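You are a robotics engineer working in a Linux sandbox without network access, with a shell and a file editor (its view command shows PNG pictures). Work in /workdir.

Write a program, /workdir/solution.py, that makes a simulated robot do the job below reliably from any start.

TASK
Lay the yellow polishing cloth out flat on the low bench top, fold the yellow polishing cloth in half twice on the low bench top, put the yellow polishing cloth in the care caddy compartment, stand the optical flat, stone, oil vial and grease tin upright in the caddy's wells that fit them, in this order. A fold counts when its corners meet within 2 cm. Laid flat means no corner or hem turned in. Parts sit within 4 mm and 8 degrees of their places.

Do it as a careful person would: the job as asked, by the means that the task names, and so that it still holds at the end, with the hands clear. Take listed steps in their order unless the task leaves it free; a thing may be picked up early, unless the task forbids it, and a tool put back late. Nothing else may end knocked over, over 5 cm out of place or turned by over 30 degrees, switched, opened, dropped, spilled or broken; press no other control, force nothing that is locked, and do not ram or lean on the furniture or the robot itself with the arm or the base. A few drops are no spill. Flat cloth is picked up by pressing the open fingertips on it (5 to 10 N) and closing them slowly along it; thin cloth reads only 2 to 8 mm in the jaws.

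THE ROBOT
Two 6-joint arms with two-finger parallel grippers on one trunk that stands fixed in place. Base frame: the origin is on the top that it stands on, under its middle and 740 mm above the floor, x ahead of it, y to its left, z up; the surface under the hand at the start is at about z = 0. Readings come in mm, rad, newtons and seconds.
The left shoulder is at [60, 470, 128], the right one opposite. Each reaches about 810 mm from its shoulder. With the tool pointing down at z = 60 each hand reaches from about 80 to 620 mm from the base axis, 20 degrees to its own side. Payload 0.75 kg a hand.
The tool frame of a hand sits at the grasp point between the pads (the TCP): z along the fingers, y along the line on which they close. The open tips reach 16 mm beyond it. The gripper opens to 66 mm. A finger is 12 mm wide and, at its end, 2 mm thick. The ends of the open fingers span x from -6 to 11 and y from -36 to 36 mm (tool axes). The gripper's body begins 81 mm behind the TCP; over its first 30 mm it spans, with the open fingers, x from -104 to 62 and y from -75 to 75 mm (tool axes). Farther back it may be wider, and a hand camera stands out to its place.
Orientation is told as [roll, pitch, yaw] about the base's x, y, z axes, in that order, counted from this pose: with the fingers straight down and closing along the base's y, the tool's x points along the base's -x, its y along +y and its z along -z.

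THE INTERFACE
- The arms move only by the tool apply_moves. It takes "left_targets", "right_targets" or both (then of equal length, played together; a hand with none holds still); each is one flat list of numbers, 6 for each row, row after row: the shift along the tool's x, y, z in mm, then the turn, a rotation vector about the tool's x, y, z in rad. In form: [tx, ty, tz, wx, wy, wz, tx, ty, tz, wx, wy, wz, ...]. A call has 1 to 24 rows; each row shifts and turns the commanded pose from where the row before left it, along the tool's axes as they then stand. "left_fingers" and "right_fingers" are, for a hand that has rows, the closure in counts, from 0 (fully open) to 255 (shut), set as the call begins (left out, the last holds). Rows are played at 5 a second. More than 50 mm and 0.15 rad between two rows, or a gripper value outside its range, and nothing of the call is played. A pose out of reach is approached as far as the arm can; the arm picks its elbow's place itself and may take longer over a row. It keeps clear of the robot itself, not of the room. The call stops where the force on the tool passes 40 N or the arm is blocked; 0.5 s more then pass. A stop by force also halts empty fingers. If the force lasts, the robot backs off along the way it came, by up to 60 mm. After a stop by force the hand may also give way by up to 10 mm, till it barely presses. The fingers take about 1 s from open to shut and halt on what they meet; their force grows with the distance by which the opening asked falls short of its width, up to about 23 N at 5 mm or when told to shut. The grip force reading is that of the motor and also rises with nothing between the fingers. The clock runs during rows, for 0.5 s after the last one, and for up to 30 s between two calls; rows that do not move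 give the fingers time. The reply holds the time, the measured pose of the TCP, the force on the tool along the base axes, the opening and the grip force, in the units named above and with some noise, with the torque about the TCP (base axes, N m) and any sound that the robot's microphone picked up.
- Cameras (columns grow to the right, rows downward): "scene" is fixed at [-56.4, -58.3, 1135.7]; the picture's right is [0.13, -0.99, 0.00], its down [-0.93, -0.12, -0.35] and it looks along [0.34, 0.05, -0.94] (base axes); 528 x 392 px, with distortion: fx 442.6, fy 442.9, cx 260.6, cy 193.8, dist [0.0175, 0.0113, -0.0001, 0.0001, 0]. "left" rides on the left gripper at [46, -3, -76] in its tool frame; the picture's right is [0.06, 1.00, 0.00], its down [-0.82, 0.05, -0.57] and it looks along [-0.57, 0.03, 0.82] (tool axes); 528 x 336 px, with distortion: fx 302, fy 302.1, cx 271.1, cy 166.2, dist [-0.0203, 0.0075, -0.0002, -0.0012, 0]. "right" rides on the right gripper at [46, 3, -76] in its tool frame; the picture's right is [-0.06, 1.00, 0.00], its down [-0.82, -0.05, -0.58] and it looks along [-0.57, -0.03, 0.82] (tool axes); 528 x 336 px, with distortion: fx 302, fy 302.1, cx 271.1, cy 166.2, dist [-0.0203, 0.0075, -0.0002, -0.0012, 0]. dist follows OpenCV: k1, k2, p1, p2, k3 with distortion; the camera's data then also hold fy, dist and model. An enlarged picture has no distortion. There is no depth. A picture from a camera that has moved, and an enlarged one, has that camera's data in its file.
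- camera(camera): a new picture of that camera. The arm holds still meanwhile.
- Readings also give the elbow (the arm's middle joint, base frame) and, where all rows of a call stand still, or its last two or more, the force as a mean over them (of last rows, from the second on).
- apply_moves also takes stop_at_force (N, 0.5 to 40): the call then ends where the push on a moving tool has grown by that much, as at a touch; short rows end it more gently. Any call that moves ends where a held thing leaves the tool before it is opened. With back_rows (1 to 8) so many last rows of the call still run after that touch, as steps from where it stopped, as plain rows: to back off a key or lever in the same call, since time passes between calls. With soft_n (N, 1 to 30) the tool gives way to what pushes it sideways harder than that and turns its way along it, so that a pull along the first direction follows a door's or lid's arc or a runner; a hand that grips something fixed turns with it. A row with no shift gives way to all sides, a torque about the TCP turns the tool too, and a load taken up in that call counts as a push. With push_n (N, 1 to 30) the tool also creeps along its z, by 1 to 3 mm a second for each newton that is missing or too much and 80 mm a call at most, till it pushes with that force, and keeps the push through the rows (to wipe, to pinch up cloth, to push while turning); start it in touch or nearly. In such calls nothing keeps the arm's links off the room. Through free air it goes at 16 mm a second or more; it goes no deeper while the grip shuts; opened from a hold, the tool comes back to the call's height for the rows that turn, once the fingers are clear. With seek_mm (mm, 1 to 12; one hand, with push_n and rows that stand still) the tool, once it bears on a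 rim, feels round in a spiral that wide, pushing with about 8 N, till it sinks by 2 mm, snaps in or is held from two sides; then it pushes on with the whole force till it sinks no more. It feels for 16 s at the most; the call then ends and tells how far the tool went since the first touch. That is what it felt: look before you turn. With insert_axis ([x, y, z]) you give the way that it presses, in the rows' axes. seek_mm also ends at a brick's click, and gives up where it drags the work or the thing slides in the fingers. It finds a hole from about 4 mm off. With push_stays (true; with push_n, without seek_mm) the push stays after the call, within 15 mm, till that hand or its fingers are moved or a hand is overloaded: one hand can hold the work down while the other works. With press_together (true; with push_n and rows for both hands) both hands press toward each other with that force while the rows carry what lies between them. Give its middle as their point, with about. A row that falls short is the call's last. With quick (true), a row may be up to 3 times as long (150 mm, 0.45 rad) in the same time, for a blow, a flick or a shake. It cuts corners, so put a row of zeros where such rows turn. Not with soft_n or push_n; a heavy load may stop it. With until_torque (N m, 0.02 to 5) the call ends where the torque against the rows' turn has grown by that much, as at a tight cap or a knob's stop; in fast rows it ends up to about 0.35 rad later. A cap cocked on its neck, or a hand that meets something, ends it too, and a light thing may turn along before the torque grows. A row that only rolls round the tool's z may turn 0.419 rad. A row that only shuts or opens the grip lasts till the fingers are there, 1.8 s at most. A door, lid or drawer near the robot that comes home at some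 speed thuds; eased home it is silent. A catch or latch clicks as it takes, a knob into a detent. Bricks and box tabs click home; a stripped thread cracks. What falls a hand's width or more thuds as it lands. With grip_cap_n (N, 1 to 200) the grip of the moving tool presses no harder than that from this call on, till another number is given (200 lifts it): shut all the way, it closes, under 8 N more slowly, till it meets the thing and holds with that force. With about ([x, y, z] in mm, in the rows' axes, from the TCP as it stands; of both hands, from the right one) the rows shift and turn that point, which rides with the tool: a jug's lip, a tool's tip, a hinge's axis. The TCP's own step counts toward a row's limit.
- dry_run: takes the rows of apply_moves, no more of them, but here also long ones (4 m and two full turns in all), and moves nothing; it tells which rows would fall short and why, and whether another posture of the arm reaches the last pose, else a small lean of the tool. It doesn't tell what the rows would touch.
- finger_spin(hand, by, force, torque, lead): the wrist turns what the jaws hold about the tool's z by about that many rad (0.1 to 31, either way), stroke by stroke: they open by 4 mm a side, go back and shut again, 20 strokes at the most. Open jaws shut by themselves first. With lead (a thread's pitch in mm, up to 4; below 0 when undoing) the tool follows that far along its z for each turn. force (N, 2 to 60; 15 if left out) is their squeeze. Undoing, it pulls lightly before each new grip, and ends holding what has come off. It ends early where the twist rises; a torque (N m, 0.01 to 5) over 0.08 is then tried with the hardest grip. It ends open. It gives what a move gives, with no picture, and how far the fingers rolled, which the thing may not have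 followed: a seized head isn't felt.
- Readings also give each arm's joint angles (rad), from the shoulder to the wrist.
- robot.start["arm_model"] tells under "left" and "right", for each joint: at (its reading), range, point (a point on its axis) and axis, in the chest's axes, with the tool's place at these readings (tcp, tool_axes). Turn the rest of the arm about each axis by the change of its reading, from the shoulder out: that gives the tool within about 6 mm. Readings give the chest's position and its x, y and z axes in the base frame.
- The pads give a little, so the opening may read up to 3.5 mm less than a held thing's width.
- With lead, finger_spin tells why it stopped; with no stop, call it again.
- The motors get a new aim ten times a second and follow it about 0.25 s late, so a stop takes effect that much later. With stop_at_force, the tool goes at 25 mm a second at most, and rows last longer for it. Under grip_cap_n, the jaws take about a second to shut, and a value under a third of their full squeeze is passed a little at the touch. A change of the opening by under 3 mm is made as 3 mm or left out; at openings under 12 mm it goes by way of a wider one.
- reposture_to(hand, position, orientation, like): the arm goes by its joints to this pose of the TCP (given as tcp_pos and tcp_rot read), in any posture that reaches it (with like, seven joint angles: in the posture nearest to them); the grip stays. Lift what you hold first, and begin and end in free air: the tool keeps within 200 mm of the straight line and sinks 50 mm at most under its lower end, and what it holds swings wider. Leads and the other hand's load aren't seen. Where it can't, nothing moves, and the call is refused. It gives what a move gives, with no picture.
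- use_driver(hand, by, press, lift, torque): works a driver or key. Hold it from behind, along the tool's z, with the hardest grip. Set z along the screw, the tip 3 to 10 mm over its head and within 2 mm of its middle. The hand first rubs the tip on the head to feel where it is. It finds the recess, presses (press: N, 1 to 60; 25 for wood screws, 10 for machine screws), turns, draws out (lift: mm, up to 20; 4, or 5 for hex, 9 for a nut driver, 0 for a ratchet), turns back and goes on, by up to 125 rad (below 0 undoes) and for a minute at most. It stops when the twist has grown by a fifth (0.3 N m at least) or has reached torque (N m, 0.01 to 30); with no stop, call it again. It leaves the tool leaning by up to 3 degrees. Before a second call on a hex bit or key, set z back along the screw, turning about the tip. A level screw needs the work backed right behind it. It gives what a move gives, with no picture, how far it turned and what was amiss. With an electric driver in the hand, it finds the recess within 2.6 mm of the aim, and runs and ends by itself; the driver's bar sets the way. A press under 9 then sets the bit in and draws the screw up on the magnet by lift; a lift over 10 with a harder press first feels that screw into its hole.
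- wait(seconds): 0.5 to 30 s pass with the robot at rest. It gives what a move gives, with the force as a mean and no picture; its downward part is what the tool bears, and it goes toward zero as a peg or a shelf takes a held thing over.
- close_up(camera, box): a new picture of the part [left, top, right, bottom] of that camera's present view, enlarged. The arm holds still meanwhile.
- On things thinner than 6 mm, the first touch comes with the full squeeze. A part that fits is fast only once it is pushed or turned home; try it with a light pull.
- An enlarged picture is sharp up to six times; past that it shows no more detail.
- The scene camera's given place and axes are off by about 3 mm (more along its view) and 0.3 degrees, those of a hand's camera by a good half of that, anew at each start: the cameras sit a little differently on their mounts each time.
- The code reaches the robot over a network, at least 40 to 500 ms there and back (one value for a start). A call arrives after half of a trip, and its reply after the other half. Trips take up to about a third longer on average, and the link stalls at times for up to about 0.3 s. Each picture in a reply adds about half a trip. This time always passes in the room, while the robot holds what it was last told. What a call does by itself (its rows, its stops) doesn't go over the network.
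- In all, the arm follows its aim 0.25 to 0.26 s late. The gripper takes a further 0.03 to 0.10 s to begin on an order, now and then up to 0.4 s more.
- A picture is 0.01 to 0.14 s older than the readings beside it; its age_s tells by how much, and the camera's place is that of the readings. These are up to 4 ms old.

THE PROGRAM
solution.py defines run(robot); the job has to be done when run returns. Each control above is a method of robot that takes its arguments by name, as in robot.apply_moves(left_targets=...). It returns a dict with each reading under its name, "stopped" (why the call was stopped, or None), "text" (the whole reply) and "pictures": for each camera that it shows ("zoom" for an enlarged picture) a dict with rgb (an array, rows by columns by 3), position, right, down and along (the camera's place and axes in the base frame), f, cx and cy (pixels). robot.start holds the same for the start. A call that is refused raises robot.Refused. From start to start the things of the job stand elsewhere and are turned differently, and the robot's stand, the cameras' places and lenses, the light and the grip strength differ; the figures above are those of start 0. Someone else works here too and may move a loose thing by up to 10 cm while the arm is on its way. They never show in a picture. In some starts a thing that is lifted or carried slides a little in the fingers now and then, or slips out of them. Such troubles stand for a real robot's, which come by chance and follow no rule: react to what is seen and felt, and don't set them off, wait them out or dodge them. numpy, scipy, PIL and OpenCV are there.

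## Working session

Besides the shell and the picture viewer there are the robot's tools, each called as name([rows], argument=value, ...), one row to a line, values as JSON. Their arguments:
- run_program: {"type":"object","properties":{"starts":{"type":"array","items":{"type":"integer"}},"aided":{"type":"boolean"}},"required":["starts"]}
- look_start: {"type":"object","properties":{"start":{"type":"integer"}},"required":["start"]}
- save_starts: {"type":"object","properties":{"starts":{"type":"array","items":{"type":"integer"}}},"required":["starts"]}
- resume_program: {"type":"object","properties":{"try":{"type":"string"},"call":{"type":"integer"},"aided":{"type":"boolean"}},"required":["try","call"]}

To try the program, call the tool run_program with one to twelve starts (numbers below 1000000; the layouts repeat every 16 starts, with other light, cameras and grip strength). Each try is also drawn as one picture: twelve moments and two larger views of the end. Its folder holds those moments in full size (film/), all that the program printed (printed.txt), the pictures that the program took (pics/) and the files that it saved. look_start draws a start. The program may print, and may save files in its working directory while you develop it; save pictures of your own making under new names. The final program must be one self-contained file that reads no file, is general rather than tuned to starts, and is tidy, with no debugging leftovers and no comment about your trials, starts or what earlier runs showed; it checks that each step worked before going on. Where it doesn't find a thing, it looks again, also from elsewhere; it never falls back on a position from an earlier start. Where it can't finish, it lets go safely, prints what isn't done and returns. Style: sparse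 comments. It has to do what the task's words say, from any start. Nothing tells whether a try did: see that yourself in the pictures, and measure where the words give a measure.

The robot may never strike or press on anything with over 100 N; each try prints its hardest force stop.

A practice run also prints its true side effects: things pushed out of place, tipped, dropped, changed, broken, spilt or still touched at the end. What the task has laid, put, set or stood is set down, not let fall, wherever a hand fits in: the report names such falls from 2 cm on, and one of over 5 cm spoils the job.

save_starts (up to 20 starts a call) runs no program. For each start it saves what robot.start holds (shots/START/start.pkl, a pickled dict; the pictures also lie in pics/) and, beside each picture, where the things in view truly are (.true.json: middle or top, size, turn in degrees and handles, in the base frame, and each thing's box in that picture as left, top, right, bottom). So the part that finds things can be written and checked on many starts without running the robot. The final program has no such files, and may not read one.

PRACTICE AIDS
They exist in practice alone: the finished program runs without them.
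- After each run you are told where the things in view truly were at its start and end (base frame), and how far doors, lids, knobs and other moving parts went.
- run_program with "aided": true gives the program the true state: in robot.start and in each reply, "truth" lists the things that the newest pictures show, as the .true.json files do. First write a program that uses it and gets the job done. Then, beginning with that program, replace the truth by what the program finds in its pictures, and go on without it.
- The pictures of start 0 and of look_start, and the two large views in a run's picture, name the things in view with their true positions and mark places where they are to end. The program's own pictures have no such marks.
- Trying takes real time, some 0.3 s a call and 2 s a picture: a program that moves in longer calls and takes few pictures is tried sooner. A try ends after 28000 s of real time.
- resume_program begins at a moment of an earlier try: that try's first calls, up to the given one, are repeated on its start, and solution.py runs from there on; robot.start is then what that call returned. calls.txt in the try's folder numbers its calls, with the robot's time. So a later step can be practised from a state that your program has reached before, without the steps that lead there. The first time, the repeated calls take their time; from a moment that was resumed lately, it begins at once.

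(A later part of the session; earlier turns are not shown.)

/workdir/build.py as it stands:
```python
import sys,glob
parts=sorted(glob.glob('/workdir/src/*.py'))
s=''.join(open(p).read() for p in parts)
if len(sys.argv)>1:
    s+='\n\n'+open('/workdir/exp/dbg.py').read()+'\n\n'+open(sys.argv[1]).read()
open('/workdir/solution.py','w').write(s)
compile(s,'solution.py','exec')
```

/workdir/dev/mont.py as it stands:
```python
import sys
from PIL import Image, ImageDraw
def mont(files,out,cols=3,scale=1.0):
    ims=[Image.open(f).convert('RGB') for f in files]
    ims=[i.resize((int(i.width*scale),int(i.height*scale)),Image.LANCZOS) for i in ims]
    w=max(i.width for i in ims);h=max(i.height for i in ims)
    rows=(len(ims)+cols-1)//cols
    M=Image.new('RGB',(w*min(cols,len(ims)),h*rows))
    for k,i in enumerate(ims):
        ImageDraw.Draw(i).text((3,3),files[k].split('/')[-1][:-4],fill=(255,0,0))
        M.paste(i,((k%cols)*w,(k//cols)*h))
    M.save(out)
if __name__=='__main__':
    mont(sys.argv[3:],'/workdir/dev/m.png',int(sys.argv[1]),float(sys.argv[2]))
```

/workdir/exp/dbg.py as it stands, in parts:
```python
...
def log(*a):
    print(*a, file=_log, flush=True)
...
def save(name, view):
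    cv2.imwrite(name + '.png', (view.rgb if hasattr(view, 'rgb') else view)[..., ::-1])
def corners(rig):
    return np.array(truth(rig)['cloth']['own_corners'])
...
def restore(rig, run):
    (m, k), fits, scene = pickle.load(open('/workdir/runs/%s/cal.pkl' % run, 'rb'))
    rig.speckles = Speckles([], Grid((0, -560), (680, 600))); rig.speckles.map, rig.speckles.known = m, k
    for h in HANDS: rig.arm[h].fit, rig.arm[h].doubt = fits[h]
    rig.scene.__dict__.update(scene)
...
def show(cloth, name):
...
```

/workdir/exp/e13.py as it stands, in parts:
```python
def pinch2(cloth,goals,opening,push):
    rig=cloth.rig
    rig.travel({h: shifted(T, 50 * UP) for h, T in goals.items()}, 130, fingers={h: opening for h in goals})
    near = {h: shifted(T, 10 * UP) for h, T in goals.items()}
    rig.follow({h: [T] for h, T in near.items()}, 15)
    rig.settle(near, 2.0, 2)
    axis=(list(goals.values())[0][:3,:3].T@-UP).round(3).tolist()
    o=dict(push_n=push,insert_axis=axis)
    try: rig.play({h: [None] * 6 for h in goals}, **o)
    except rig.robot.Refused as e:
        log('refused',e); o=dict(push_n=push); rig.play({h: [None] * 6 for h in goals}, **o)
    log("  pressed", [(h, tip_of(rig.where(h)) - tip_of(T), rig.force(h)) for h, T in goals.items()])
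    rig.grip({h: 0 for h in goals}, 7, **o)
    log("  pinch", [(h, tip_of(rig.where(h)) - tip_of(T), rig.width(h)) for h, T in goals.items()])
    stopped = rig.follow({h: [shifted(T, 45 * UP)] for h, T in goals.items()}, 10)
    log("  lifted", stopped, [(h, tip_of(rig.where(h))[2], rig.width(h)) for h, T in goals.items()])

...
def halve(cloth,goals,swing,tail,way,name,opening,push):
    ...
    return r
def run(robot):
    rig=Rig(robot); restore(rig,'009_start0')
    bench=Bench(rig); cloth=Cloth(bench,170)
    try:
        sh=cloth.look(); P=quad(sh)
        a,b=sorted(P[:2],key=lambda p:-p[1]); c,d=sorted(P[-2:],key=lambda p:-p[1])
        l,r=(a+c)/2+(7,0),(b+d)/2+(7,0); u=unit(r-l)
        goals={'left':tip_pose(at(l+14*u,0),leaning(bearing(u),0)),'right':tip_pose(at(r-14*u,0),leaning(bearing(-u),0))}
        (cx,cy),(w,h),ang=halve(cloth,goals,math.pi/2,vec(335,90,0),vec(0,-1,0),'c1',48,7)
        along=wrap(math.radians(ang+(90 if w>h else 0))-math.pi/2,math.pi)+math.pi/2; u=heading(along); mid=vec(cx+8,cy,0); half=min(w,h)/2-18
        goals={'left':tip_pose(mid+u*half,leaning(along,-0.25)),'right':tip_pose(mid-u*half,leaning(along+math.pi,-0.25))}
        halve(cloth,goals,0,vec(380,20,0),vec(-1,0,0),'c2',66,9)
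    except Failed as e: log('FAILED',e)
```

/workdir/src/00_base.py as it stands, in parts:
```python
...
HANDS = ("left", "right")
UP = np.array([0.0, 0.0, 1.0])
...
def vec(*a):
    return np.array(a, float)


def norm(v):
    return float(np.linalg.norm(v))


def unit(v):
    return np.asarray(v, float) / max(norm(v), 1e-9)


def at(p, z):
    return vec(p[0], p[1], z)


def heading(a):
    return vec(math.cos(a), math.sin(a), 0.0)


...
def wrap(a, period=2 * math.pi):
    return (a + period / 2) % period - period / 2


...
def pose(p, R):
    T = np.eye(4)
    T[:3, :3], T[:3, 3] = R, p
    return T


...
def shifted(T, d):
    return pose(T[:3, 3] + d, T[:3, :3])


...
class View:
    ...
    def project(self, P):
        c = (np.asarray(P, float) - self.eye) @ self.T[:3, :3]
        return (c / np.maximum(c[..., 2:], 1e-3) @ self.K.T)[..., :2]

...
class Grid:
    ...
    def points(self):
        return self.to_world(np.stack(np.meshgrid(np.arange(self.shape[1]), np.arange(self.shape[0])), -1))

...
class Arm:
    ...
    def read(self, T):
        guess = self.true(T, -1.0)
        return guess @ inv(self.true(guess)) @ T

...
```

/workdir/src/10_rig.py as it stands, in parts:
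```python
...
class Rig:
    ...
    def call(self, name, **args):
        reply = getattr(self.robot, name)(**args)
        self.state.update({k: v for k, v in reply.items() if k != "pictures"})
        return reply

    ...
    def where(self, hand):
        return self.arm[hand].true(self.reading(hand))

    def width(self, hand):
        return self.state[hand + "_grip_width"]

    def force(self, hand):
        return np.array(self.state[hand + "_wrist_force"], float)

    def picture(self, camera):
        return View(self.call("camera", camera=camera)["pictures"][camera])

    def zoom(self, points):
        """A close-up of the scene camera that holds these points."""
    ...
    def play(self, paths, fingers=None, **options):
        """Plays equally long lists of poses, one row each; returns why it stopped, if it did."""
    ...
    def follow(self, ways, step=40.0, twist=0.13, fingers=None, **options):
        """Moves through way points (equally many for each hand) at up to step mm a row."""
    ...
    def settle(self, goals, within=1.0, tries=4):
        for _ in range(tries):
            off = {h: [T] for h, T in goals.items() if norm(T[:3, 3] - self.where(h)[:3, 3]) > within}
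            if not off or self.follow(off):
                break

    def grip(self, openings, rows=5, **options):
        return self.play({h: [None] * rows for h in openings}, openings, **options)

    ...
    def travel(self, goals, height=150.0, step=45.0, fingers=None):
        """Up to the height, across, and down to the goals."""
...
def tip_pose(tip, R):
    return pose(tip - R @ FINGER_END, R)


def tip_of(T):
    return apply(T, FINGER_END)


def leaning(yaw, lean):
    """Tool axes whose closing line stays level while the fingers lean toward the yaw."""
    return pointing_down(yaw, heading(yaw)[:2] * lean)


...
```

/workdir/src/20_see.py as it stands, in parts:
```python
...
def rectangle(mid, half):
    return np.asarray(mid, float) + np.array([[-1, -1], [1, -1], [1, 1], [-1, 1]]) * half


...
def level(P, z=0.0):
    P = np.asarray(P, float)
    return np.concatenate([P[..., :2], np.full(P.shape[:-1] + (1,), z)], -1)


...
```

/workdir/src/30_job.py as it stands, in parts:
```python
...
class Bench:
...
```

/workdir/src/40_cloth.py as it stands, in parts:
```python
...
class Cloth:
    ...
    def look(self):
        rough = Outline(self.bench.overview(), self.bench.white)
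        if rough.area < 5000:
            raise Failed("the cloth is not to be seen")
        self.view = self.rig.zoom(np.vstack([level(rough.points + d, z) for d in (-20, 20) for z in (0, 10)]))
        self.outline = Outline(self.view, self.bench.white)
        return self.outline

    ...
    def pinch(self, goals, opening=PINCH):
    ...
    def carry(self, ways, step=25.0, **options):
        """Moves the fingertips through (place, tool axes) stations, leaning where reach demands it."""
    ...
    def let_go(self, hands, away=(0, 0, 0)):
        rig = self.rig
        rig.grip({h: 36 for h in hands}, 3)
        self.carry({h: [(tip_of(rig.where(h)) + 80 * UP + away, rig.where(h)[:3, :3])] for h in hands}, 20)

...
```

View /workdir/dev/m.png

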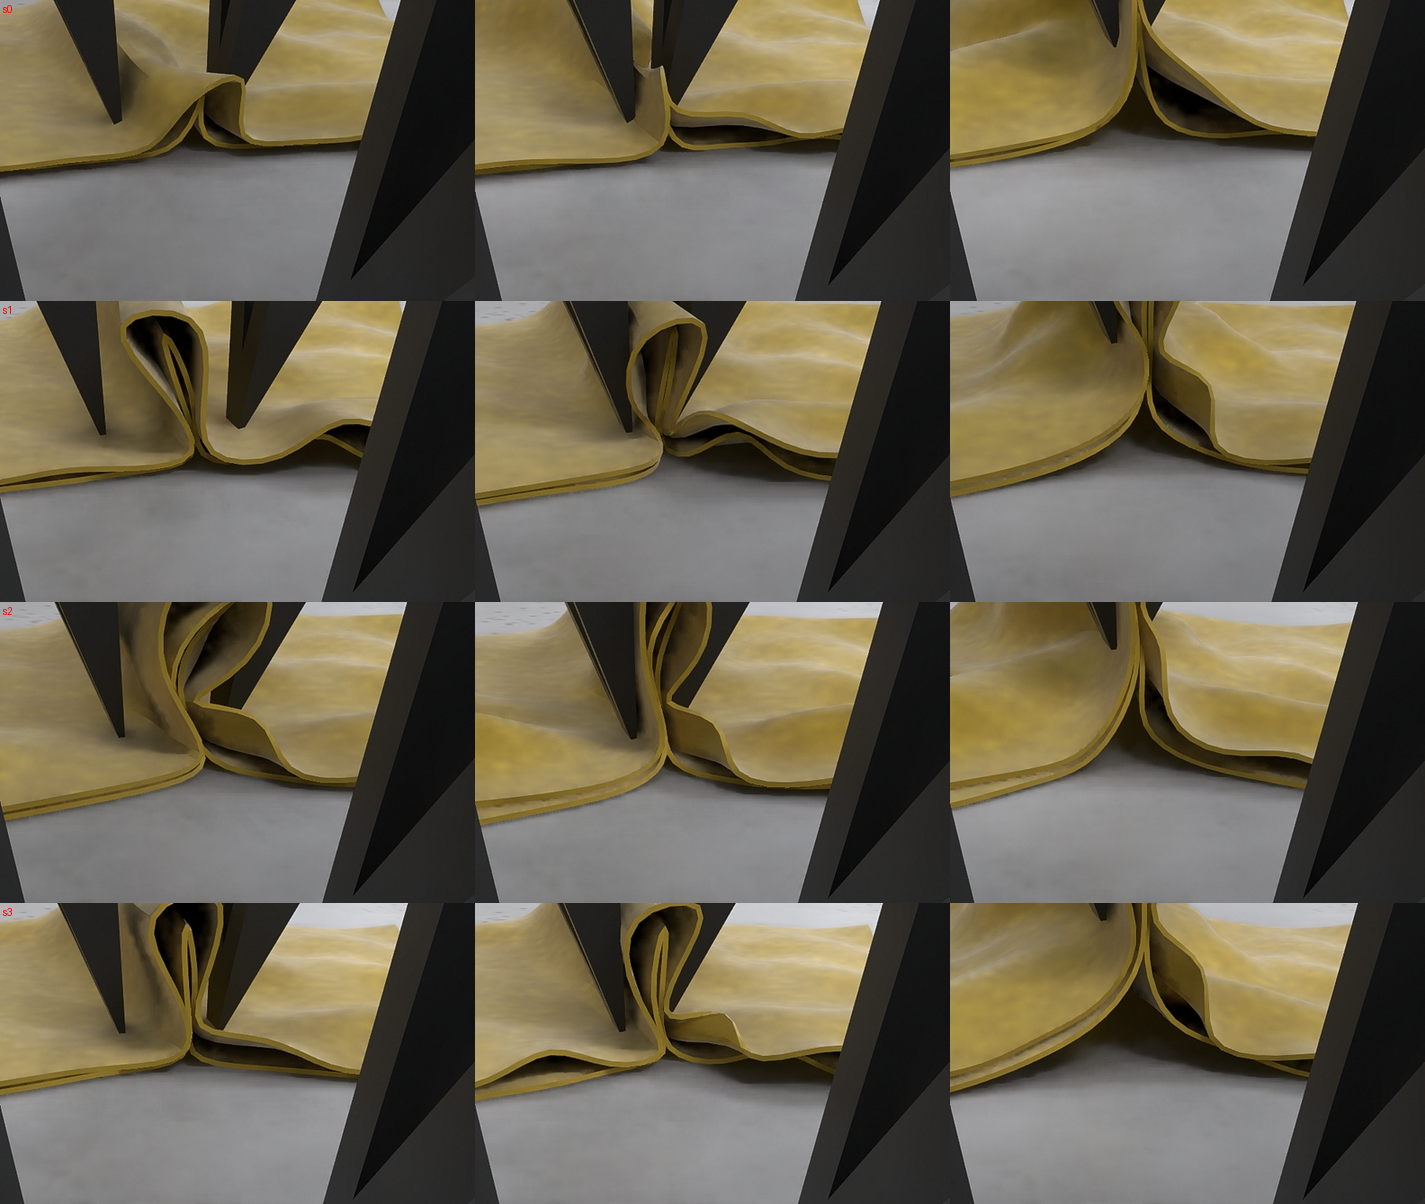

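```bash
cd /workdir
sed -i 's/> 22:/> 30:/' exp/dbg.py
python3 - <<'E'
s=open('exp/e13.py').read()
s=s[:s.index('def run')]+'''
def run(robot):
    rig=Rig(robot); restore(rig,'009_start0')
    bench=Bench(rig); cloth=Cloth(bench,170)
    try:
        sh=cloth.look(); (cx,cy),(w,h),ang=cv2.minAreaRect(sh.points.astype(np.float32))
        along=wrap(math.radians(ang+(90 if w>h else 0))-math.pi/2,math.pi)+math.pi/2; u=heading(along); mid=vec(cx+8,cy,0); half=min(w,h)/2
        goals={'left':tip_pose(mid+u*(half-30),leaning(along,-0.2)),'right':tip_pose(mid-u*(half-18),leaning(along+math.pi,-0.2))}
        (cx,cy),(w,h),ang=halve(cloth,goals,0,vec(380,20,0),vec(-1,0,0),'c2',66,7)
        a=wrap(math.radians(ang),math.pi/2); u=heading(a+math.pi/2); v=heading(a); along=a+math.pi/2
        P=(cloth.outline.points-(cx,cy))@np.c_[v[:2],u[:2]]; lo,hi=P.min(0),P.max(0); mid=vec(cx,cy,0)+v*(lo[0]+25)
        goals={'left':tip_pose(mid+u*(hi[1]-30),leaning(along,-0.2)),'right':tip_pose(mid+u*(lo[1]+22),leaning(along+math.pi,-0.2))}
        pinch2(cloth,goals,66,7)
        log('pinched',corners(rig).tolist())
        st=lambda places:{h:[(tip_of(T)+vec(s,0,z),T[:3,:3]) for s,z in places] for h,T in goals.items()}
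        cloth.carry(st([(60,120),(150,175)]),20)
        save('c3h',rig.zoom(level(vec(350,0)+rectangle((0,0),170)))); log('hanging',corners(rig).tolist(),rig.width('left'),rig.width('right'))
        cloth.carry(st([(150,135),(60,45),(22,26),(28,8)]),15)
        rig.play({h:[None]*4 for h in HANDS},push_n=6); rig.grip({h:66 for h in HANDS},6,push_n=6)
        cloth.carry({h:[(tip_of(rig.where(h))+80*UP,rig.where(h)[:3,:3])] for h in HANDS},20)
        sh=cloth.look(); show(cloth,'c3')
    except Failed as e: log('FAILED',e)
'''
open('exp/e15.py','w').write(s)
E
python3 build.py exp/e15.py
```

```text
(no output)
```

resume_program(try="015_start0", call=207, aided=true)

```text
start 0: the program ran to its end; ended at 551 s after 38 calls; force stops 0; side effects: none; picture: runs/018_start0/film.png
truly, at the start (base frame, mm): yellow polishing cloth middle [420.0, 336.0, 20.0], its own corners [[476.0, 338.0, 1.0], [420.0, 444.0, 16.0], [404.0, 343.0, 84.0], [357.0, 239.0, 1.0]], 24% lying open; low bench top top [230.0, -200.0, 0.0], turned 90.0 degrees; care caddy compartment top [417.0, -125.0, 5.0], turned 161.0 degrees; wooden care caddy middle [405.0, -158.0, 11.0], turned 161.0 degrees; round optical flat middle [302.0, 496.0, 34.0], turned -50.0 degrees; red deburring stone middle [232.0, 338.0, 35.0], turned 44.0 degrees; small oil vial middle [245.0, 252.0, 54.0], turned 174.0 degrees; small grease tin middle [267.0, 402.0, 36.0], turned 88.0 degrees; grey care kit board middle [266.0, 375.0, 9.0], turned 88.0 degrees
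truly, at the end (base frame, mm): yellow polishing cloth middle [297.0, 42.0, 6.0], its own corners [[390.0, 104.0, 2.0], [388.0, 104.0, 1.0], [369.0, 115.0, 2.0], [357.0, 100.0, 7.0]], 26% lying open; low bench top top [230.0, -200.0, 0.0], turned 90.0 degrees; care caddy compartment top [417.0, -425.0, 5.0], turned 161.0 degrees; wooden care caddy middle [405.0, -458.0, 11.0], turned 161.0 degrees; round optical flat middle [302.0, 496.0, 34.0], turned -50.0 degrees; red deburring stone middle [232.0, 338.0, 35.0], turned 44.0 degrees; small oil vial middle [245.0, 252.0, 54.0], turned 174.0 degrees; small grease tin middle [267.0, 402.0, 36.0], turned 88.0 degrees; grey care kit board middle [266.0, 375.0, 9.0], turned 88.0 degrees
```

```bash
cd /workdir && cat runs/018_start0/log.txt && cd runs/018_start0 && python3 ../../dev/mont.py 4 0.75 c2h.png c2.png c3h.png c3.png
```

```text
[0.55, 0.66]
  pressed [('left', array([ 2.9, -4.2,  1.6]), array([-0.6, -0.2,  6. ])), ('right', array([5. , 3.4, 2.5]), array([ 0.1, -1.6, 10.2]))]
  pinch [('left', array([ 1. , -7.5,  1.3]), 8.6), ('right', array([3.3, 5. , 2.3]), 10.0)]
  lifted None [('left', np.float64(23.06842863830955), 3.2), ('right', np.float64(27.866536145245416), 9.2)]
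pinched [[470.0, 58.0, 3.0], [202.0, 61.0, 1.0], [199.0, 63.0, 2.0], [430.0, 74.0, 1.0]]
hanging [[394.0, 97.0, 50.0], [371.0, 104.0, 51.0], [372.0, 110.0, 59.0], [388.0, 104.0, 81.0]] 3.2 9.2
c2 [[351, 111, 3], [344, 113, 1], [315, 128, 4], [322, 102, 6]] sides [ 7.5 32.8 27.  30.5] 0.28 top 35.0
c2 area 25676 t 510.9 call 20
rect [268.2  39.3 175.9 159.3   5.8]
  pressed [('left', array([ 1.2, -4.6,  3.4]), array([-0.9,  0.4, 12.3])), ('right', array([2.8, 4. , 2.1]), array([ 0. ,  0.7, 10.5]))]
  pinch [('left', array([ 1.2, -3.8,  3.5]), 6.0), ('right', array([4.7, 3.1, 2.4]), 9.6)]
  lifted None [('left', np.float64(33.45235588588966), 4.6), ('right', np.float64(29.643722658160918), 8.4)]
pinched [[314.0, 122.0, 5.0], [313.0, 123.0, 1.0], [284.0, 137.0, 4.0], [278.0, 123.0, 7.0]]
hanging [[371.0, 116.0, 59.0], [353.0, 119.0, 54.0], [356.0, 127.0, 71.0], [397.0, 89.0, 112.0]] 4.6 8.4
c3 [[390, 104, 2], [388, 104, 1], [369, 115, 2], [357, 100, 7]] sides [ 2.2 22.  19.8 33.6] 0.26 top 30.0
c3 area 24830 t 550.6 call 38
```

View /workdir/dev/m.png

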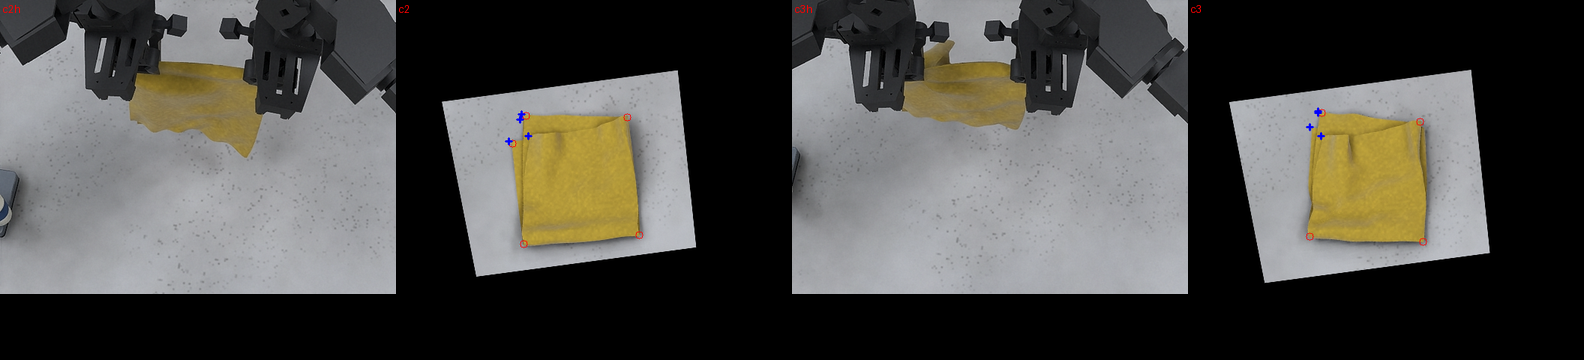

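```bash
cd /workdir
cat > exp/e16.py <<'E'
def run(robot):
    rig=Rig(robot); restore(rig,'009_start0')
    h='left'
    for k,(x,push,cap) in enumerate(eval(open('/workdir/exp/var.txt').read())):
        T=tip_pose(vec(x,36,0),leaning(-math.pi/2,0))
        rig.travel({h: shifted(T, 50 * UP)}, 130, fingers={h: 66})
        rig.follow({h:[shifted(T,10*UP)]},15); rig.settle({h:shifted(T,10*UP)},2,2)
        rig.play({h:[None]*8},push_n=push)
        rig.picture('scene'); a=corners(rig); f=rig.force(h); p=tip_of(rig.where(h))
        if cap=='steps':
            for o in (56,46,36,26,16,0): rig.grip({h:o},2,push_n=push)
        else: rig.grip({h:0},7 if cap>8 else 20,push_n=push,grip_cap_n=cap)
        rig.picture('scene'); b=corners(rig)
        log((x,push,cap),'f',f,'z',p[2].round(1),'w',rig.width(h),'bottom',(b-a)[[1,0],0],'top',(b-a)[[2,3],0],'moved',tip_of(rig.where(h))-p)
        rig.follow({h:[shifted(T,12*UP)]},10,grip_cap_n=200); rig.grip({h:20},2)
        rig.follow({h:[shifted(T,70*UP)]},15)
E
echo "[(335,18,200),(260,7,4),(400,7,200)]" > exp/var.txt; python3 build.py exp/e16.py
```

```text
(no output)
```

resume_program(try="015_start0", call=207, aided=true)

```text
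start 0: the program ran to its end; ended at 535 s after 35 calls; force stops 0; side effects: none; picture: runs/019_start0/film.png
truly, at the start (base frame, mm): yellow polishing cloth middle [420.0, 336.0, 20.0], its own corners [[476.0, 338.0, 1.0], [420.0, 444.0, 16.0], [404.0, 343.0, 84.0], [357.0, 239.0, 1.0]], 24% lying open; low bench top top [230.0, -200.0, 0.0], turned 90.0 degrees; care caddy compartment top [417.0, -125.0, 5.0], turned 161.0 degrees; wooden care caddy middle [405.0, -158.0, 11.0], turned 161.0 degrees; round optical flat middle [302.0, 496.0, 34.0], turned -50.0 degrees; red deburring stone middle [232.0, 338.0, 35.0], turned 44.0 degrees; small oil vial middle [245.0, 252.0, 54.0], turned 174.0 degrees; small grease tin middle [267.0, 402.0, 36.0], turned 88.0 degrees; grey care kit board middle [266.0, 375.0, 9.0], turned 88.0 degrees
truly, at the end (base frame, mm): yellow polishing cloth middle [335.0, 10.0, 5.0], its own corners [[467.0, 91.0, 4.0], [199.0, 86.0, 1.0], [197.0, 89.0, 3.0], [446.0, 95.0, 1.0]], 47% lying open; low bench top top [230.0, -200.0, 0.0], turned 90.0 degrees; care caddy compartment top [417.0, -425.0, 5.0], turned 161.0 degrees; wooden care caddy middle [405.0, -458.0, 11.0], turned 161.0 degrees; round optical flat middle [302.0, 496.0, 34.0], turned -50.0 degrees; red deburring stone middle [232.0, 338.0, 35.0], turned 44.0 degrees; small oil vial middle [245.0, 252.0, 54.0], turned 174.0 degrees; grey care kit board middle [266.0, 375.0, 9.0], turned 88.0 degrees
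```

```bash
cd /workdir && cat runs/019_start0/log.txt
```

```text
(335, 18, 200) f [ 2.  -1.  18.8] z 0.6 w 11.2 bottom [ 22. -31.] top [ 22. -37.] moved [-4.8 -4.5 -0.2]
(260, 7, 4) f [ 1.1 -2.4 13.8] z 0.4 w 19.4 bottom [20.  1.] top [20.  2.] moved [-1.3  0.3  0. ]
(400, 7, 200) f [-1.6  2.3 11.4] z -0.0 w 10.8 bottom [ -6. -25.] top [ -6. -25.] moved [0.2 0.1 0.1]
```

```bash
cd /workdir
python3 - <<'E'
s=open('exp/e15.py').read()
s=s.replace("axis=(list(goals.values())[0][:3,:3].T@-UP).round(3).tolist()","axis=unit(sum(T[:3,:3].T@-UP for T in goals.values())).round(3).tolist()")
s=s.replace("mid=vec(cx+8,cy,0)","mid=vec(cx+10,cy,0)").replace("tip_pose(mid+u*(half-30),leaning(along,-0.2))","tip_pose(mid+u*(half-22),leaning(along,0))").replace("tip_pose(mid-u*(half-18),leaning(along+math.pi,-0.2))","tip_pose(mid-u*(half-20),leaning(along+math.pi,-0.38))")
s=s.replace("tip_pose(mid+u*(hi[1]-30),leaning(along,-0.2))","tip_pose(mid+u*(hi[1]-24),leaning(along,0))").replace("tip_pose(mid+u*(lo[1]+22),leaning(along+math.pi,-0.2))","tip_pose(mid+u*(lo[1]+22),leaning(along+math.pi,-0.38))")
s=s.replace("'c2',66,7)","'c2',66,10)").replace("pinch2(cloth,goals,66,7)","pinch2(cloth,goals,66,10)")
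s=s.replace('''    stopped = rig.follow({h: [shifted(T, 45''','''    rig.picture('scene'); log('  shut',corners(rig).tolist())
    stopped = rig.follow({h: [shifted(T, 45''')
open('exp/e15.py','w').write(s)
E
python3 build.py exp/e15.py
```

```text
(no output)
```

resume_program(try="015_start0", call=207, aided=true)

```text
start 0: the program ran to its end; ended at 555 s after 38 calls; force stops 0; side effects: none; picture: runs/020_start0/film.png
truly, at the start (base frame, mm): yellow polishing cloth middle [420.0, 336.0, 20.0], its own corners [[476.0, 338.0, 1.0], [420.0, 444.0, 16.0], [404.0, 343.0, 84.0], [357.0, 239.0, 1.0]], 24% lying open; low bench top top [230.0, -200.0, 0.0], turned 90.0 degrees; care caddy compartment top [417.0, -125.0, 5.0], turned 161.0 degrees; wooden care caddy middle [405.0, -158.0, 11.0], turned 161.0 degrees; round optical flat middle [302.0, 496.0, 34.0], turned -50.0 degrees; red deburring stone middle [232.0, 338.0, 35.0], turned 44.0 degrees; small oil vial middle [245.0, 252.0, 54.0], turned 174.0 degrees; small grease tin middle [267.0, 402.0, 36.0], turned 88.0 degrees; grey care kit board middle [266.0, 375.0, 9.0], turned 88.0 degrees
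truly, at the end (base frame, mm): yellow polishing cloth middle [300.0, 31.0, 5.0], its own corners [[346.0, 127.0, 1.0], [397.0, 87.0, 1.0], [374.0, 97.0, 4.0], [359.0, 115.0, 1.0]], 29% lying open; low bench top top [230.0, -200.0, 0.0], turned 90.0 degrees; care caddy compartment top [417.0, -425.0, 5.0], turned 161.0 degrees; wooden care caddy middle [405.0, -458.0, 11.0], turned 161.0 degrees; round optical flat middle [302.0, 496.0, 34.0], turned -50.0 degrees; red deburring stone middle [232.0, 338.0, 35.0], turned 44.0 degrees; small oil vial middle [245.0, 252.0, 54.0], turned 174.0 degrees; small grease tin middle [267.0, 402.0, 36.0], turned 88.0 degrees; grey care kit board middle [266.0, 375.0, 9.0], turned 88.0 degrees
```

```bash
cd /workdir && cat runs/020_start0/log.txt && cd runs/020_start0 && python3 ../../dev/mont.py 4 0.75 c2h.png c2.png c3h.png c3.png
```

```text
[0.45, 0.51]
  pressed [('left', array([ 2.2, -1. ,  0.4]), array([ 2. , -2.8, 15.2])), ('right', array([3.7, 3.5, 3.1]), array([-2.6, -3.1, 11.1]))]
  pinch [('left', array([ 1.4, -1.8,  0.3]), 11.2), ('right', array([4.7, 6.3, 3.3]), 5.2)]
  shut [[457.0, 76.0, 1.0], [208.0, 47.0, 1.0], [205.0, 49.0, 2.0], [452.0, 72.0, 3.0]]
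  lifted None [('left', np.float64(20.886127334509446), 4.4), ('right', np.float64(22.636305988710944), 4.8)]
pinched [[440.0, 77.0, 2.0], [203.0, 57.0, 1.0], [200.0, 58.0, 2.0], [429.0, 73.0, 3.0]]
hanging [[396.0, 120.0, 90.0], [363.0, 87.0, 48.0], [365.0, 98.0, 52.0], [392.0, 99.0, 92.0]] 4.4 4.8
c2 [[313, 123, 2], [344, 92, 1], [327, 106, 1], [326, 103, 3]] sides [43.9 22.   3.7 23.9] 0.27 top 25.0
c2 area 25318 t 514.5 call 21
rect [260.8  31.1 163.6 174.2   0. ]
  pressed [('left', array([ 0.9, -1. ,  1.9]), array([-0.3, -0.6, 14.8])), ('right', array([3.2, 6.2, 2.8]), array([-1.8, -3. , 12.1]))]
  pinch [('left', array([ 3.6, -0.1,  3. ]), 12.6), ('right', array([5.7, 8. , 4. ]), 9.0)]
  shut [[289.0, 126.0, 2.0], [322.0, 95.0, 1.0], [306.0, 109.0, 2.0], [304.0, 107.0, 4.0]]
  lifted None [('left', np.float64(29.052045007684413), 11.6), ('right', np.float64(28.891185911067854), 4.0)]
pinched [[277.0, 121.0, 1.0], [311.0, 90.0, 1.0], [297.0, 104.0, 3.0], [292.0, 102.0, 4.0]]
hanging [[346.0, 122.0, 92.0], [349.0, 80.0, 40.0], [349.0, 84.0, 41.0], [350.0, 100.0, 83.0]] 11.2 4.0
c3 [[346, 127, 1], [397, 87, 1], [374, 97, 4], [359, 115, 1]] sides [64.8 25.3 23.6 17.7] 0.29 top 24.0
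c3 area 27140 t 554.0 call 38
```

View /workdir/dev/m.png

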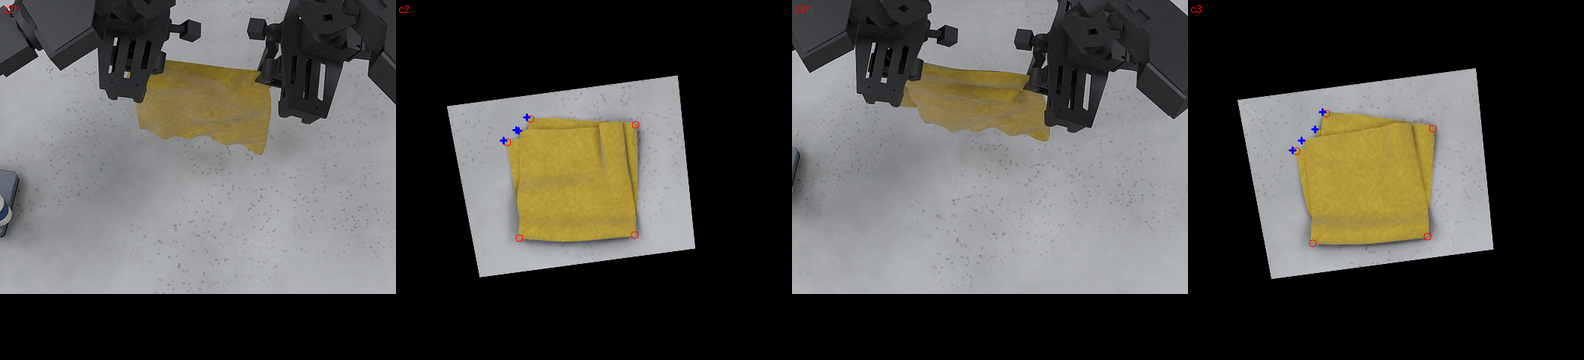

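```bash
cd /workdir
cat > exp/e17.py <<'E'
def quad(sh):
    return sorted([t['at'] for t in sh.tips()],key=lambda p:-p[0])
def tilt(rig,h):
    R=rig.where(h)[:3,:3]; return np.degrees([R[2,1],R[2,0]]).round(2).tolist(), rig.state[h+'_torque']
def press(rig,goals,opening,push):
    rig.travel({h: shifted(T, 50 * UP) for h, T in goals.items()}, 130, fingers={h: opening for h in goals})
    near = {h: shifted(T, 12 * UP) for h, T in goals.items()}
    rig.follow({h: [T] for h, T in near.items()}, 15)
    rig.settle(near, 1.5, 3)
    log('  near',[(tip_of(rig.where(h)) - tip_of(T),tilt(rig,h)) for h,T in goals.items()])
    rig.play({h: [None] * 7 for h in goals}, push_n=push)
    log("  pressed", [(tip_of(rig.where(h)) - tip_of(T), rig.force(h),tilt(rig,h)) for h, T in goals.items()])
def rect(cloth,name):
    sh=cloth.look(); show(cloth,name)
    r=cv2.minAreaRect(sh.points.astype(np.float32)); log('rect',np.r_[r[0],r[1],r[2]]); return r
def run(robot):
    rig=Rig(robot); restore(rig,'009_start0')
    bench=Bench(rig); cloth=Cloth(bench,170)
    V=eval(open('/workdir/exp/var.txt').read())
    try:
        (cx,cy),(w,h),ang=rect(cloth,'c1')
        along=wrap(math.radians(ang+(90 if w>h else 0))-math.pi/2,math.pi)+math.pi/2; u=heading(along); mid=vec(cx+V['bias'],cy,0); half=min(w,h)/2
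        goals={'left':tip_pose(mid+u*(half-V['hem']),leaning(along,0)),'right':tip_pose(mid-u*(half-V['fold']),leaning(along+math.pi,0))}
        if V.get('dry'):
            rig.travel({h:shifted(T,50*UP+s*u*20) for (h,T),s in zip(goals.items(),(1,-1))})
            log(norm(tip_of(rig.where('left'))-tip_of(rig.where('right'))),rig.call('dry_run',left_targets=[2,0,0,0,0,0]*20,right_targets=[2,0,0,0,0,0]*20)['text'][:600])
        press(rig,goals,V['open'],V['push'])
        rig.grip({h:0 for h in HANDS},7,push_n=V['push'])
        rig.picture('scene'); log('  shut',corners(rig).tolist(),[rig.width(h) for h in HANDS],[tilt(rig,h) for h in HANDS])
        tips={h:tip_of(T) for h,T in goals.items()}
        st=lambda places:{h:[(tips[h]+vec(s,0,z),T[:3,:3]) for s,z in places] for h,T in goals.items()}
        cloth.carry(st([(0,60),(0,175),(30,175)]),15)
        rig.picture('scene'); log('hanging',corners(rig).tolist(),rig.width('left'),rig.width('right'))
        cloth.carry(st([(30,140),(-85,40),(-135,12)]),15)
        cloth.let_go(HANDS,vec(-15,0,0))
        (cx,cy),(w,h),ang=rect(cloth,'c2')
        a=wrap(math.radians(ang),math.pi/2); u=heading(a+math.pi/2); v=heading(a); along=a+math.pi/2
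        P=(cloth.outline.points-(cx,cy))@np.c_[v[:2],u[:2]]; lo=P.min(0); Q=P[P[:,0]<lo[0]+40]; lo[1],hi=Q[:,1].min(),Q[:,1].max(); mid=vec(cx,cy,0)+v*(lo[0]+V['in']-27)
        goals={'left':tip_pose(mid+u*(hi-V['hem']),leaning(along,0)),'right':tip_pose(mid+u*(lo[1]+V['fold']),leaning(along+math.pi,0))}
        press(rig,goals,54,7)
        for o in (44,34,24,14,0):
            rig.play({h:[shifted(rig.where(h),v*4.5),None] for h in HANDS},{h:o for h in HANDS},push_n=7)
        rig.grip({h:0 for h in HANDS},2,push_n=7)
        rig.picture('scene'); log('  shut',corners(rig).tolist(),[rig.width(h) for h in HANDS],[tip_of(rig.where(h))-tip_of(T) for h,T in goals.items()])
        st=lambda places:{h:[(tip_of(T)+vec(s+22,0,z),T[:3,:3]) for s,z in places] for h,T in goals.items()}
        cloth.carry(st([(0,50),(60,120),(150,175)]),20)
        save('c3h',rig.zoom(level(vec(350,0)+rectangle((0,0),170)))); log('hanging',corners(rig).tolist(),rig.width('left'),rig.width('right'))
        cloth.carry(st([(150,135),(60,45),(22,14)]),15)
        cloth.let_go(HANDS,vec(-15,0,0))
        rect(cloth,'c3')
    except Failed as e: log('FAILED',e)
E
echo "dict(bias=7,hem=14,fold=9,open=56,push=12,dry=1,**{'in':38})" > exp/var.txt; python3 build.py exp/e17.py
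```

```text
(no output)
```

resume_program(try="015_start0", call=207, aided=true)

```text
start 0: the program ran to its end; ended at 549 s after 43 calls; force stops 0; side effects: none; picture: runs/021_start0/film.png
truly, at the start (base frame, mm): yellow polishing cloth middle [420.0, 336.0, 20.0], its own corners [[476.0, 338.0, 1.0], [420.0, 444.0, 16.0], [404.0, 343.0, 84.0], [357.0, 239.0, 1.0]], 24% lying open; low bench top top [230.0, -200.0, 0.0], turned 90.0 degrees; care caddy compartment top [417.0, -125.0, 5.0], turned 161.0 degrees; wooden care caddy middle [405.0, -158.0, 11.0], turned 161.0 degrees; round optical flat middle [302.0, 496.0, 34.0], turned -50.0 degrees; red deburring stone middle [232.0, 338.0, 35.0], turned 44.0 degrees; small oil vial middle [245.0, 252.0, 54.0], turned 174.0 degrees; small grease tin middle [267.0, 402.0, 36.0], turned 88.0 degrees; grey care kit board middle [266.0, 375.0, 9.0], turned 88.0 degrees
truly, at the end (base frame, mm): yellow polishing cloth middle [309.0, -2.0, 8.0], its own corners [[401.0, -103.0, 3.0], [307.0, -30.0, 1.0], [399.0, 73.0, 2.0], [362.0, 87.0, 1.0]], 28% lying open; low bench top top [230.0, -200.0, 0.0], turned 90.0 degrees; care caddy compartment top [417.0, -425.0, 5.0], turned 161.0 degrees; wooden care caddy middle [405.0, -458.0, 11.0], turned 161.0 degrees; round optical flat middle [302.0, 496.0, 34.0], turned -50.0 degrees; red deburring stone middle [232.0, 338.0, 35.0], turned 44.0 degrees; small oil vial middle [245.0, 252.0, 54.0], turned 174.0 degrees; small grease tin middle [267.0, 402.0, 36.0], turned 88.0 degrees; grey care kit board middle [266.0, 375.0, 9.0], turned 88.0 degrees
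```

```bash
cd /workdir && cat runs/021_start0/log.txt && cd runs/021_start0 && python3 ../../dev/mont.py 4 0.75 c2.png c3h.png c3.png
```

```text
c1 [[501, 59, 3], [182, 54, 1], [177, 57, 2], [489, 63, 2]] sides [319.    5.9 312.1  12.7] 0.52 top 15.0
c1 area 48821 t 471.1 call 3
rect [338.6 -18.9 323.4 157.6   0.4]
182.65185109976204 every row is in reach
  near [(array([ 0.7,  0.6, 11.7]), ([-0.08, 0.21], [0.17, 0.05, -0.01])), (array([-0.4, -1.1, 11.4]), ([-0.06, -0.19], [-0.15, 0.04, 0.04]))]
  pressed [(array([ 2. , -2.6,  0.5]), array([ 0.3,  0.7, 16.2]), ([-0.57, 1.19], [0.2, 0.35, -0.11])), (array([1.3, 2.3, 0.8]), array([ 0.6,  0.4, 16. ]), ([0.55, 0.83], [0.05, 0.42, 0.02]))]
  shut [[479.0, 56.0, 3.0], [203.0, 53.0, 1.0], [199.0, 56.0, 2.0], [466.0, 59.0, 2.0]] [10.8, 8.6] [([-0.58, 1.43], [0.14, 0.04, -0.03]), ([0.54, 1.11], [0.04, 0.07, -0.01])]
hanging [[416.0, -47.0, 3.0], [305.0, -60.0, 5.0], [368.0, 53.0, 16.0], [363.0, 46.0, 32.0]] 10.4 8.0
c2 [[406, -84, 3], [290, -63, 2], [332, 69, 5], [337, 58, 3]] sides [117.9 138.6  12.2 157.9] 0.31 top 34.0
c2 area 29595 t 507.1 call 19
rect [298.7 -41.2 209.3 209.8   1. ]
  near [(array([-0.2,  1. , 11.9]), ([-0.29, -0.34], [0.12, 0.01, -0.05])), (array([ 0. , -1.7,  8.7]), ([-0.26, -0.34], [0.07, -0.02, 0.01]))]
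  pressed [(array([ 0.6, -2.4,  0.4]), array([-0.3, -1.5, 12.2]), ([-0.6, 0.98], [0.18, -0.31, 0.02])), (array([2.1, 1.9, 1. ]), array([-0.4,  0.2,  7.2]), ([0.67, 1.14], [-0.08, -0.04, -0.06]))]
  shut [[405.0, -89.0, 3.0], [290.0, -65.0, 3.0], [341.0, 65.0, 6.0], [335.0, 62.0, 6.0]] [5.6, 7.2] [array([16.8, -2. ,  2.1]), array([18.7,  4.7,  1.6])]
  carry stopped in row 4 (right hand): the held thing left the tool; the commanded pose is now the measured one
hanging [[408.0, -90.0, 3.0], [293.0, -60.0, 2.0], [349.0, 69.0, 7.0], [334.0, 76.0, 1.0]] 2.4 0.0
c3 [[401, -103, 3], [307, -30, 1], [399, 73, 2], [362, 87, 1]] sides [119.  138.1  39.6 194. ] 0.28 top 31.0
c3 area 25726 t 548.0 call 43
rect [309.8 -19.1 177.9 204.2   0.6]
```

View /workdir/dev/m.png

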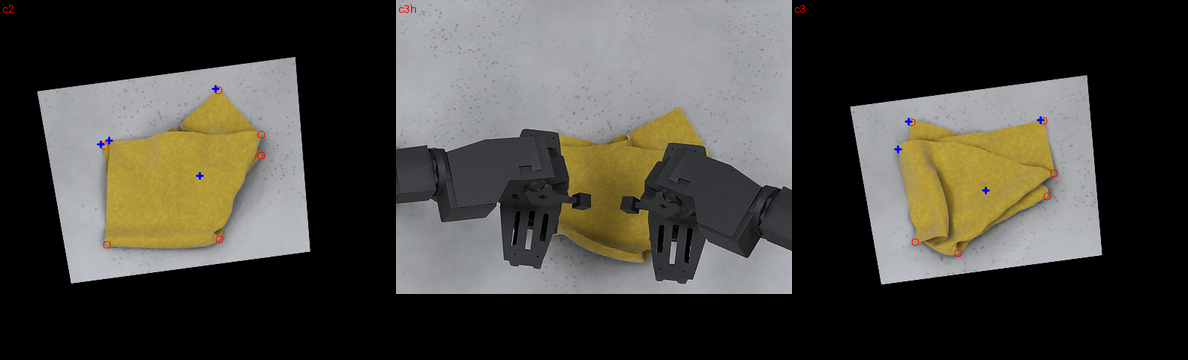

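```bash
cd /workdir
cat > exp/e18.py <<'E'
def slide(rig,h,p,d):
    T=tip_pose(at(p,0),leaning(math.pi/2 if h=='right' else -math.pi/2,0.3*(norm(at(p,0)-at(rig.arm[h].shoulder,0))>560)))
    rig.travel({h: shifted(T, 40 * UP)}, 100, fingers={h: 0})
    rig.follow({h:[shifted(T,8*UP)]},15)
    rig.play({h:[None]*5},push_n=6)
    rig.follow({h:[shifted(rig.where(h),at(d,0))]},10,push_n=6)
    rig.follow({h:[shifted(rig.where(h),80*UP)]},25)
def run(robot):
    rig=Rig(robot); restore(rig,'009_start0')
    h='right'; rows=[]
    for k,(opening,push,mode,inset) in enumerate(eval(open('/workdir/exp/var.txt').read())):
        rig.picture('scene'); C=corners(rig); x=295
        y=min(np.interp(x,C[[1,0],0],C[[1,0],1]),np.interp(x,C[[2,3],0],C[[2,3],1]))-2
        log(k,(opening,push,mode,inset),C.astype(int).tolist())
        T=tip_pose(vec(x,y-inset,0),leaning(-math.pi/2,0))
        rig.travel({h: shifted(T, 50 * UP)}, 100, fingers={h: opening})
        rig.travel({'left':pose(vec(x+28,y+85,36),leaning(-math.pi/2-0.3,0.6))},60,fingers={'left':66})
        rig.follow({h:[shifted(T,10*UP)]},15); rig.settle({h:shifted(T,10*UP)},1.5,2)
        rig.play({h:[None]*7},push_n=push); f=rig.force(h)[2]
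        ims=[]; ws=[]
        def snap(z):
            v=rig.picture('left'); u=v.project(vec(x,y,z))
            b=[int(np.clip(u[0]-88,0,352)),int(np.clip(u[1]-56,0,224))]
            ims.append(cv2.resize(rig.call('close_up',camera='left',box=b+[b[0]+176,b[1]+112])['pictures']['zoom']['rgb'][::-1,::-1].copy(),None,fx=.7,fy=.7,interpolation=cv2.INTER_AREA)); ws.append(rig.width(h))
        if mode=='slow':
            for o in np.arange(opening-8,8,-8): rig.grip({h:o},1,push_n=push)
        if mode=='cap': rig.grip({h:0},12,push_n=push,grip_cap_n=6); ws.append(rig.width(h))
        if mode=='twice': rig.grip({h:0},5,push_n=push); ws.append(rig.width(h)); rig.grip({h:24},3,push_n=push)
        rig.grip({h:0},5,push_n=push,grip_cap_n=200); snap(12)
        rig.follow({h:[shifted(T,50*UP)]},10); rig.follow({h:[shifted(T,45*UP)]},10); snap(28)
        log('   f',f,'widths',ws,(corners(rig)-C).astype(int)[:,0])
        rows.append(np.hstack(ims)); save('s%d'%k,rows[-1])
        rig.follow({h:[shifted(T,8*UP)]},10); rig.grip({h:40},3); rig.follow({h:[shifted(T,70*UP)]},20)
        rig.picture('scene'); C=corners(rig)
        rig.travel({'left':pose(vec(330,230,200),leaning(-math.pi/2,0))},100)
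        slide(rig,h,C[[0,3]].mean(0)[:2]+(-25,-65),vec(500-C[0,0]+25,0))
        rig.picture('scene'); C=corners(rig)
        slide(rig,h,C[[1,2]].mean(0)[:2]+(25,-65),vec(178-C[1,0]-5,0))
E
echo "[(56,12,'fast',14),(56,5,'fast',14),(56,5,'slow',14),(56,12,'slow',14),(56,5,'cap',14),(56,5,'twice',14),(66,5,'slow',24),(46,5,'slow',24)]" > exp/var.txt; python3 build.py exp/e18.py
```

```text
(no output)
```

resume_program(try="015_start0", call=207, aided=true)

```text
start 0: the program crashed; ended at 516 s after 26 calls; force stops 0; side effects: ck cloth is still touched; picture: runs/022_start0/film.png
truly, at the start (base frame, mm): yellow polishing cloth middle [420.0, 336.0, 20.0], its own corners [[476.0, 338.0, 1.0], [420.0, 444.0, 16.0], [404.0, 343.0, 84.0], [357.0, 239.0, 1.0]], 24% lying open; low bench top top [230.0, -200.0, 0.0], turned 90.0 degrees; care caddy compartment top [417.0, -125.0, 5.0], turned 161.0 degrees; wooden care caddy middle [405.0, -158.0, 11.0], turned 161.0 degrees; round optical flat middle [302.0, 496.0, 34.0], turned -50.0 degrees; red deburring stone middle [232.0, 338.0, 35.0], turned 44.0 degrees; small oil vial middle [245.0, 252.0, 54.0], turned 174.0 degrees; small grease tin middle [267.0, 402.0, 36.0], turned 88.0 degrees; grey care kit board middle [266.0, 375.0, 9.0], turned 88.0 degrees
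truly, at the end (base frame, mm): yellow polishing cloth middle [332.0, -2.0, 4.0], its own corners [[476.0, 83.0, 3.0], [201.0, 71.0, 1.0], [213.0, 85.0, 1.0], [461.0, 87.0, 2.0]], 47% lying open; low bench top top [230.0, -200.0, 0.0], turned 90.0 degrees; care caddy compartment top [417.0, -425.0, 5.0], turned 161.0 degrees; wooden care caddy middle [405.0, -458.0, 11.0], turned 161.0 degrees; round optical flat middle [302.0, 496.0, 34.0], turned -50.0 degrees; red deburring stone middle [232.0, 338.0, 35.0], turned 44.0 degrees; small oil vial middle [245.0, 252.0, 54.0], turned 174.0 degrees; small grease tin middle [267.0, 402.0, 36.0], turned 88.0 degrees; grey care kit board middle [266.0, 375.0, 9.0], turned 88.0 degrees
Traceback (most recent call last):
  File "solution.py", line 1082, in run
    slide(rig,h,C[[0,3]].mean(0)[:2]+(-25,-65),vec(500-C[0,0]+25,0))
    ~~~~~^^^^^^^^^^^^^^^^^^^^^^^^^^^^^^^^^^^^^^^^^^^^^^^^^^^^^^^^^^^
  File "solution.py", line 1052, in slide
    rig.follow({h:[shifted(rig.where(h),at(d,0))]},10,push_n=6)
    ~~~~~~~~~~^^^^^^^^^^^^^^^^^^^^^^^^^^^^^^^^^^^^^^^^^^^^^^^^^
  File "solution.py", line 390, in follow
    return self.play(paths, fingers, **options)
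           ~~~~~~~~~^^^^^^^^^^^^^^^^^^^^^^^^^^^
  File "solution.py", line 1039, in _checked
    s = _play(self, paths, fingers, **o)
  File "solution.py", line 365, in play
    raise Failed("the %s hand cannot reach %s" % (hand, T[:3, 3].round()))
<run_path>.Failed: the right hand cannot reach [486.  19.  20.]
```

```bash
cd /workdir && cat runs/022_start0/log.txt && python3 dev/mont.py 2 1 runs/022_start0/s?.png
```

```text
0 (56, 12, 'fast', 14) [[501, 59, 3], [182, 54, 1], [177, 57, 2], [489, 63, 2]]
SHORT right [295.   37.3  66. ] [293.3  30.3  34.5] call 14 []
   f 13.4 widths [10.6, 10.4] [-25  26  42 -29]
```

View /workdir/dev/m.png

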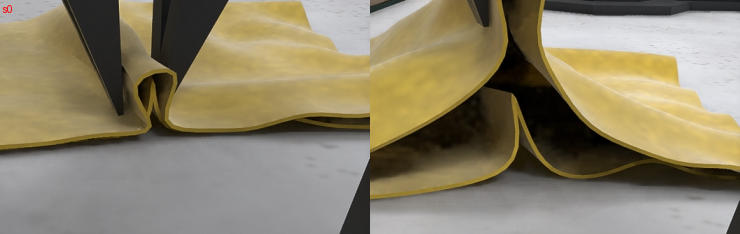

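```bash
cd /workdir && python3 - <<'E'
s=open('exp/e18.py').read()
s=s.replace("leaning(math.pi/2 if h=='right' else -math.pi/2,0.3*(norm(at(p,0)-at(rig.arm[h].shoulder,0))>560))","leaning(0.9,0.4*(p[0]>350))")
s=s.replace("rig.play({h:[None]*5},push_n=6)","ax=(T[:3,:3].T@-UP).round(3).tolist(); rig.play({h:[None]*5},push_n=6,insert_axis=ax)").replace("10,push_n=6)","10,push_n=6,insert_axis=ax)")
s=s.replace("(-25,-65)","(-25,-55)").replace("(25,-65)","(25,-55)")
open('exp/e18.py','w').write(s)
E
echo "[(56,5,'fast',14),(56,5,'slow',14),(56,12,'slow',14),(56,5,'cap',14),(56,5,'twice',14),(66,5,'slow',24),(46,5,'slow',24),(56,12,'twice',24)]" > exp/var.txt; python3 build.py exp/e18.py
```

```text
(no output)
```

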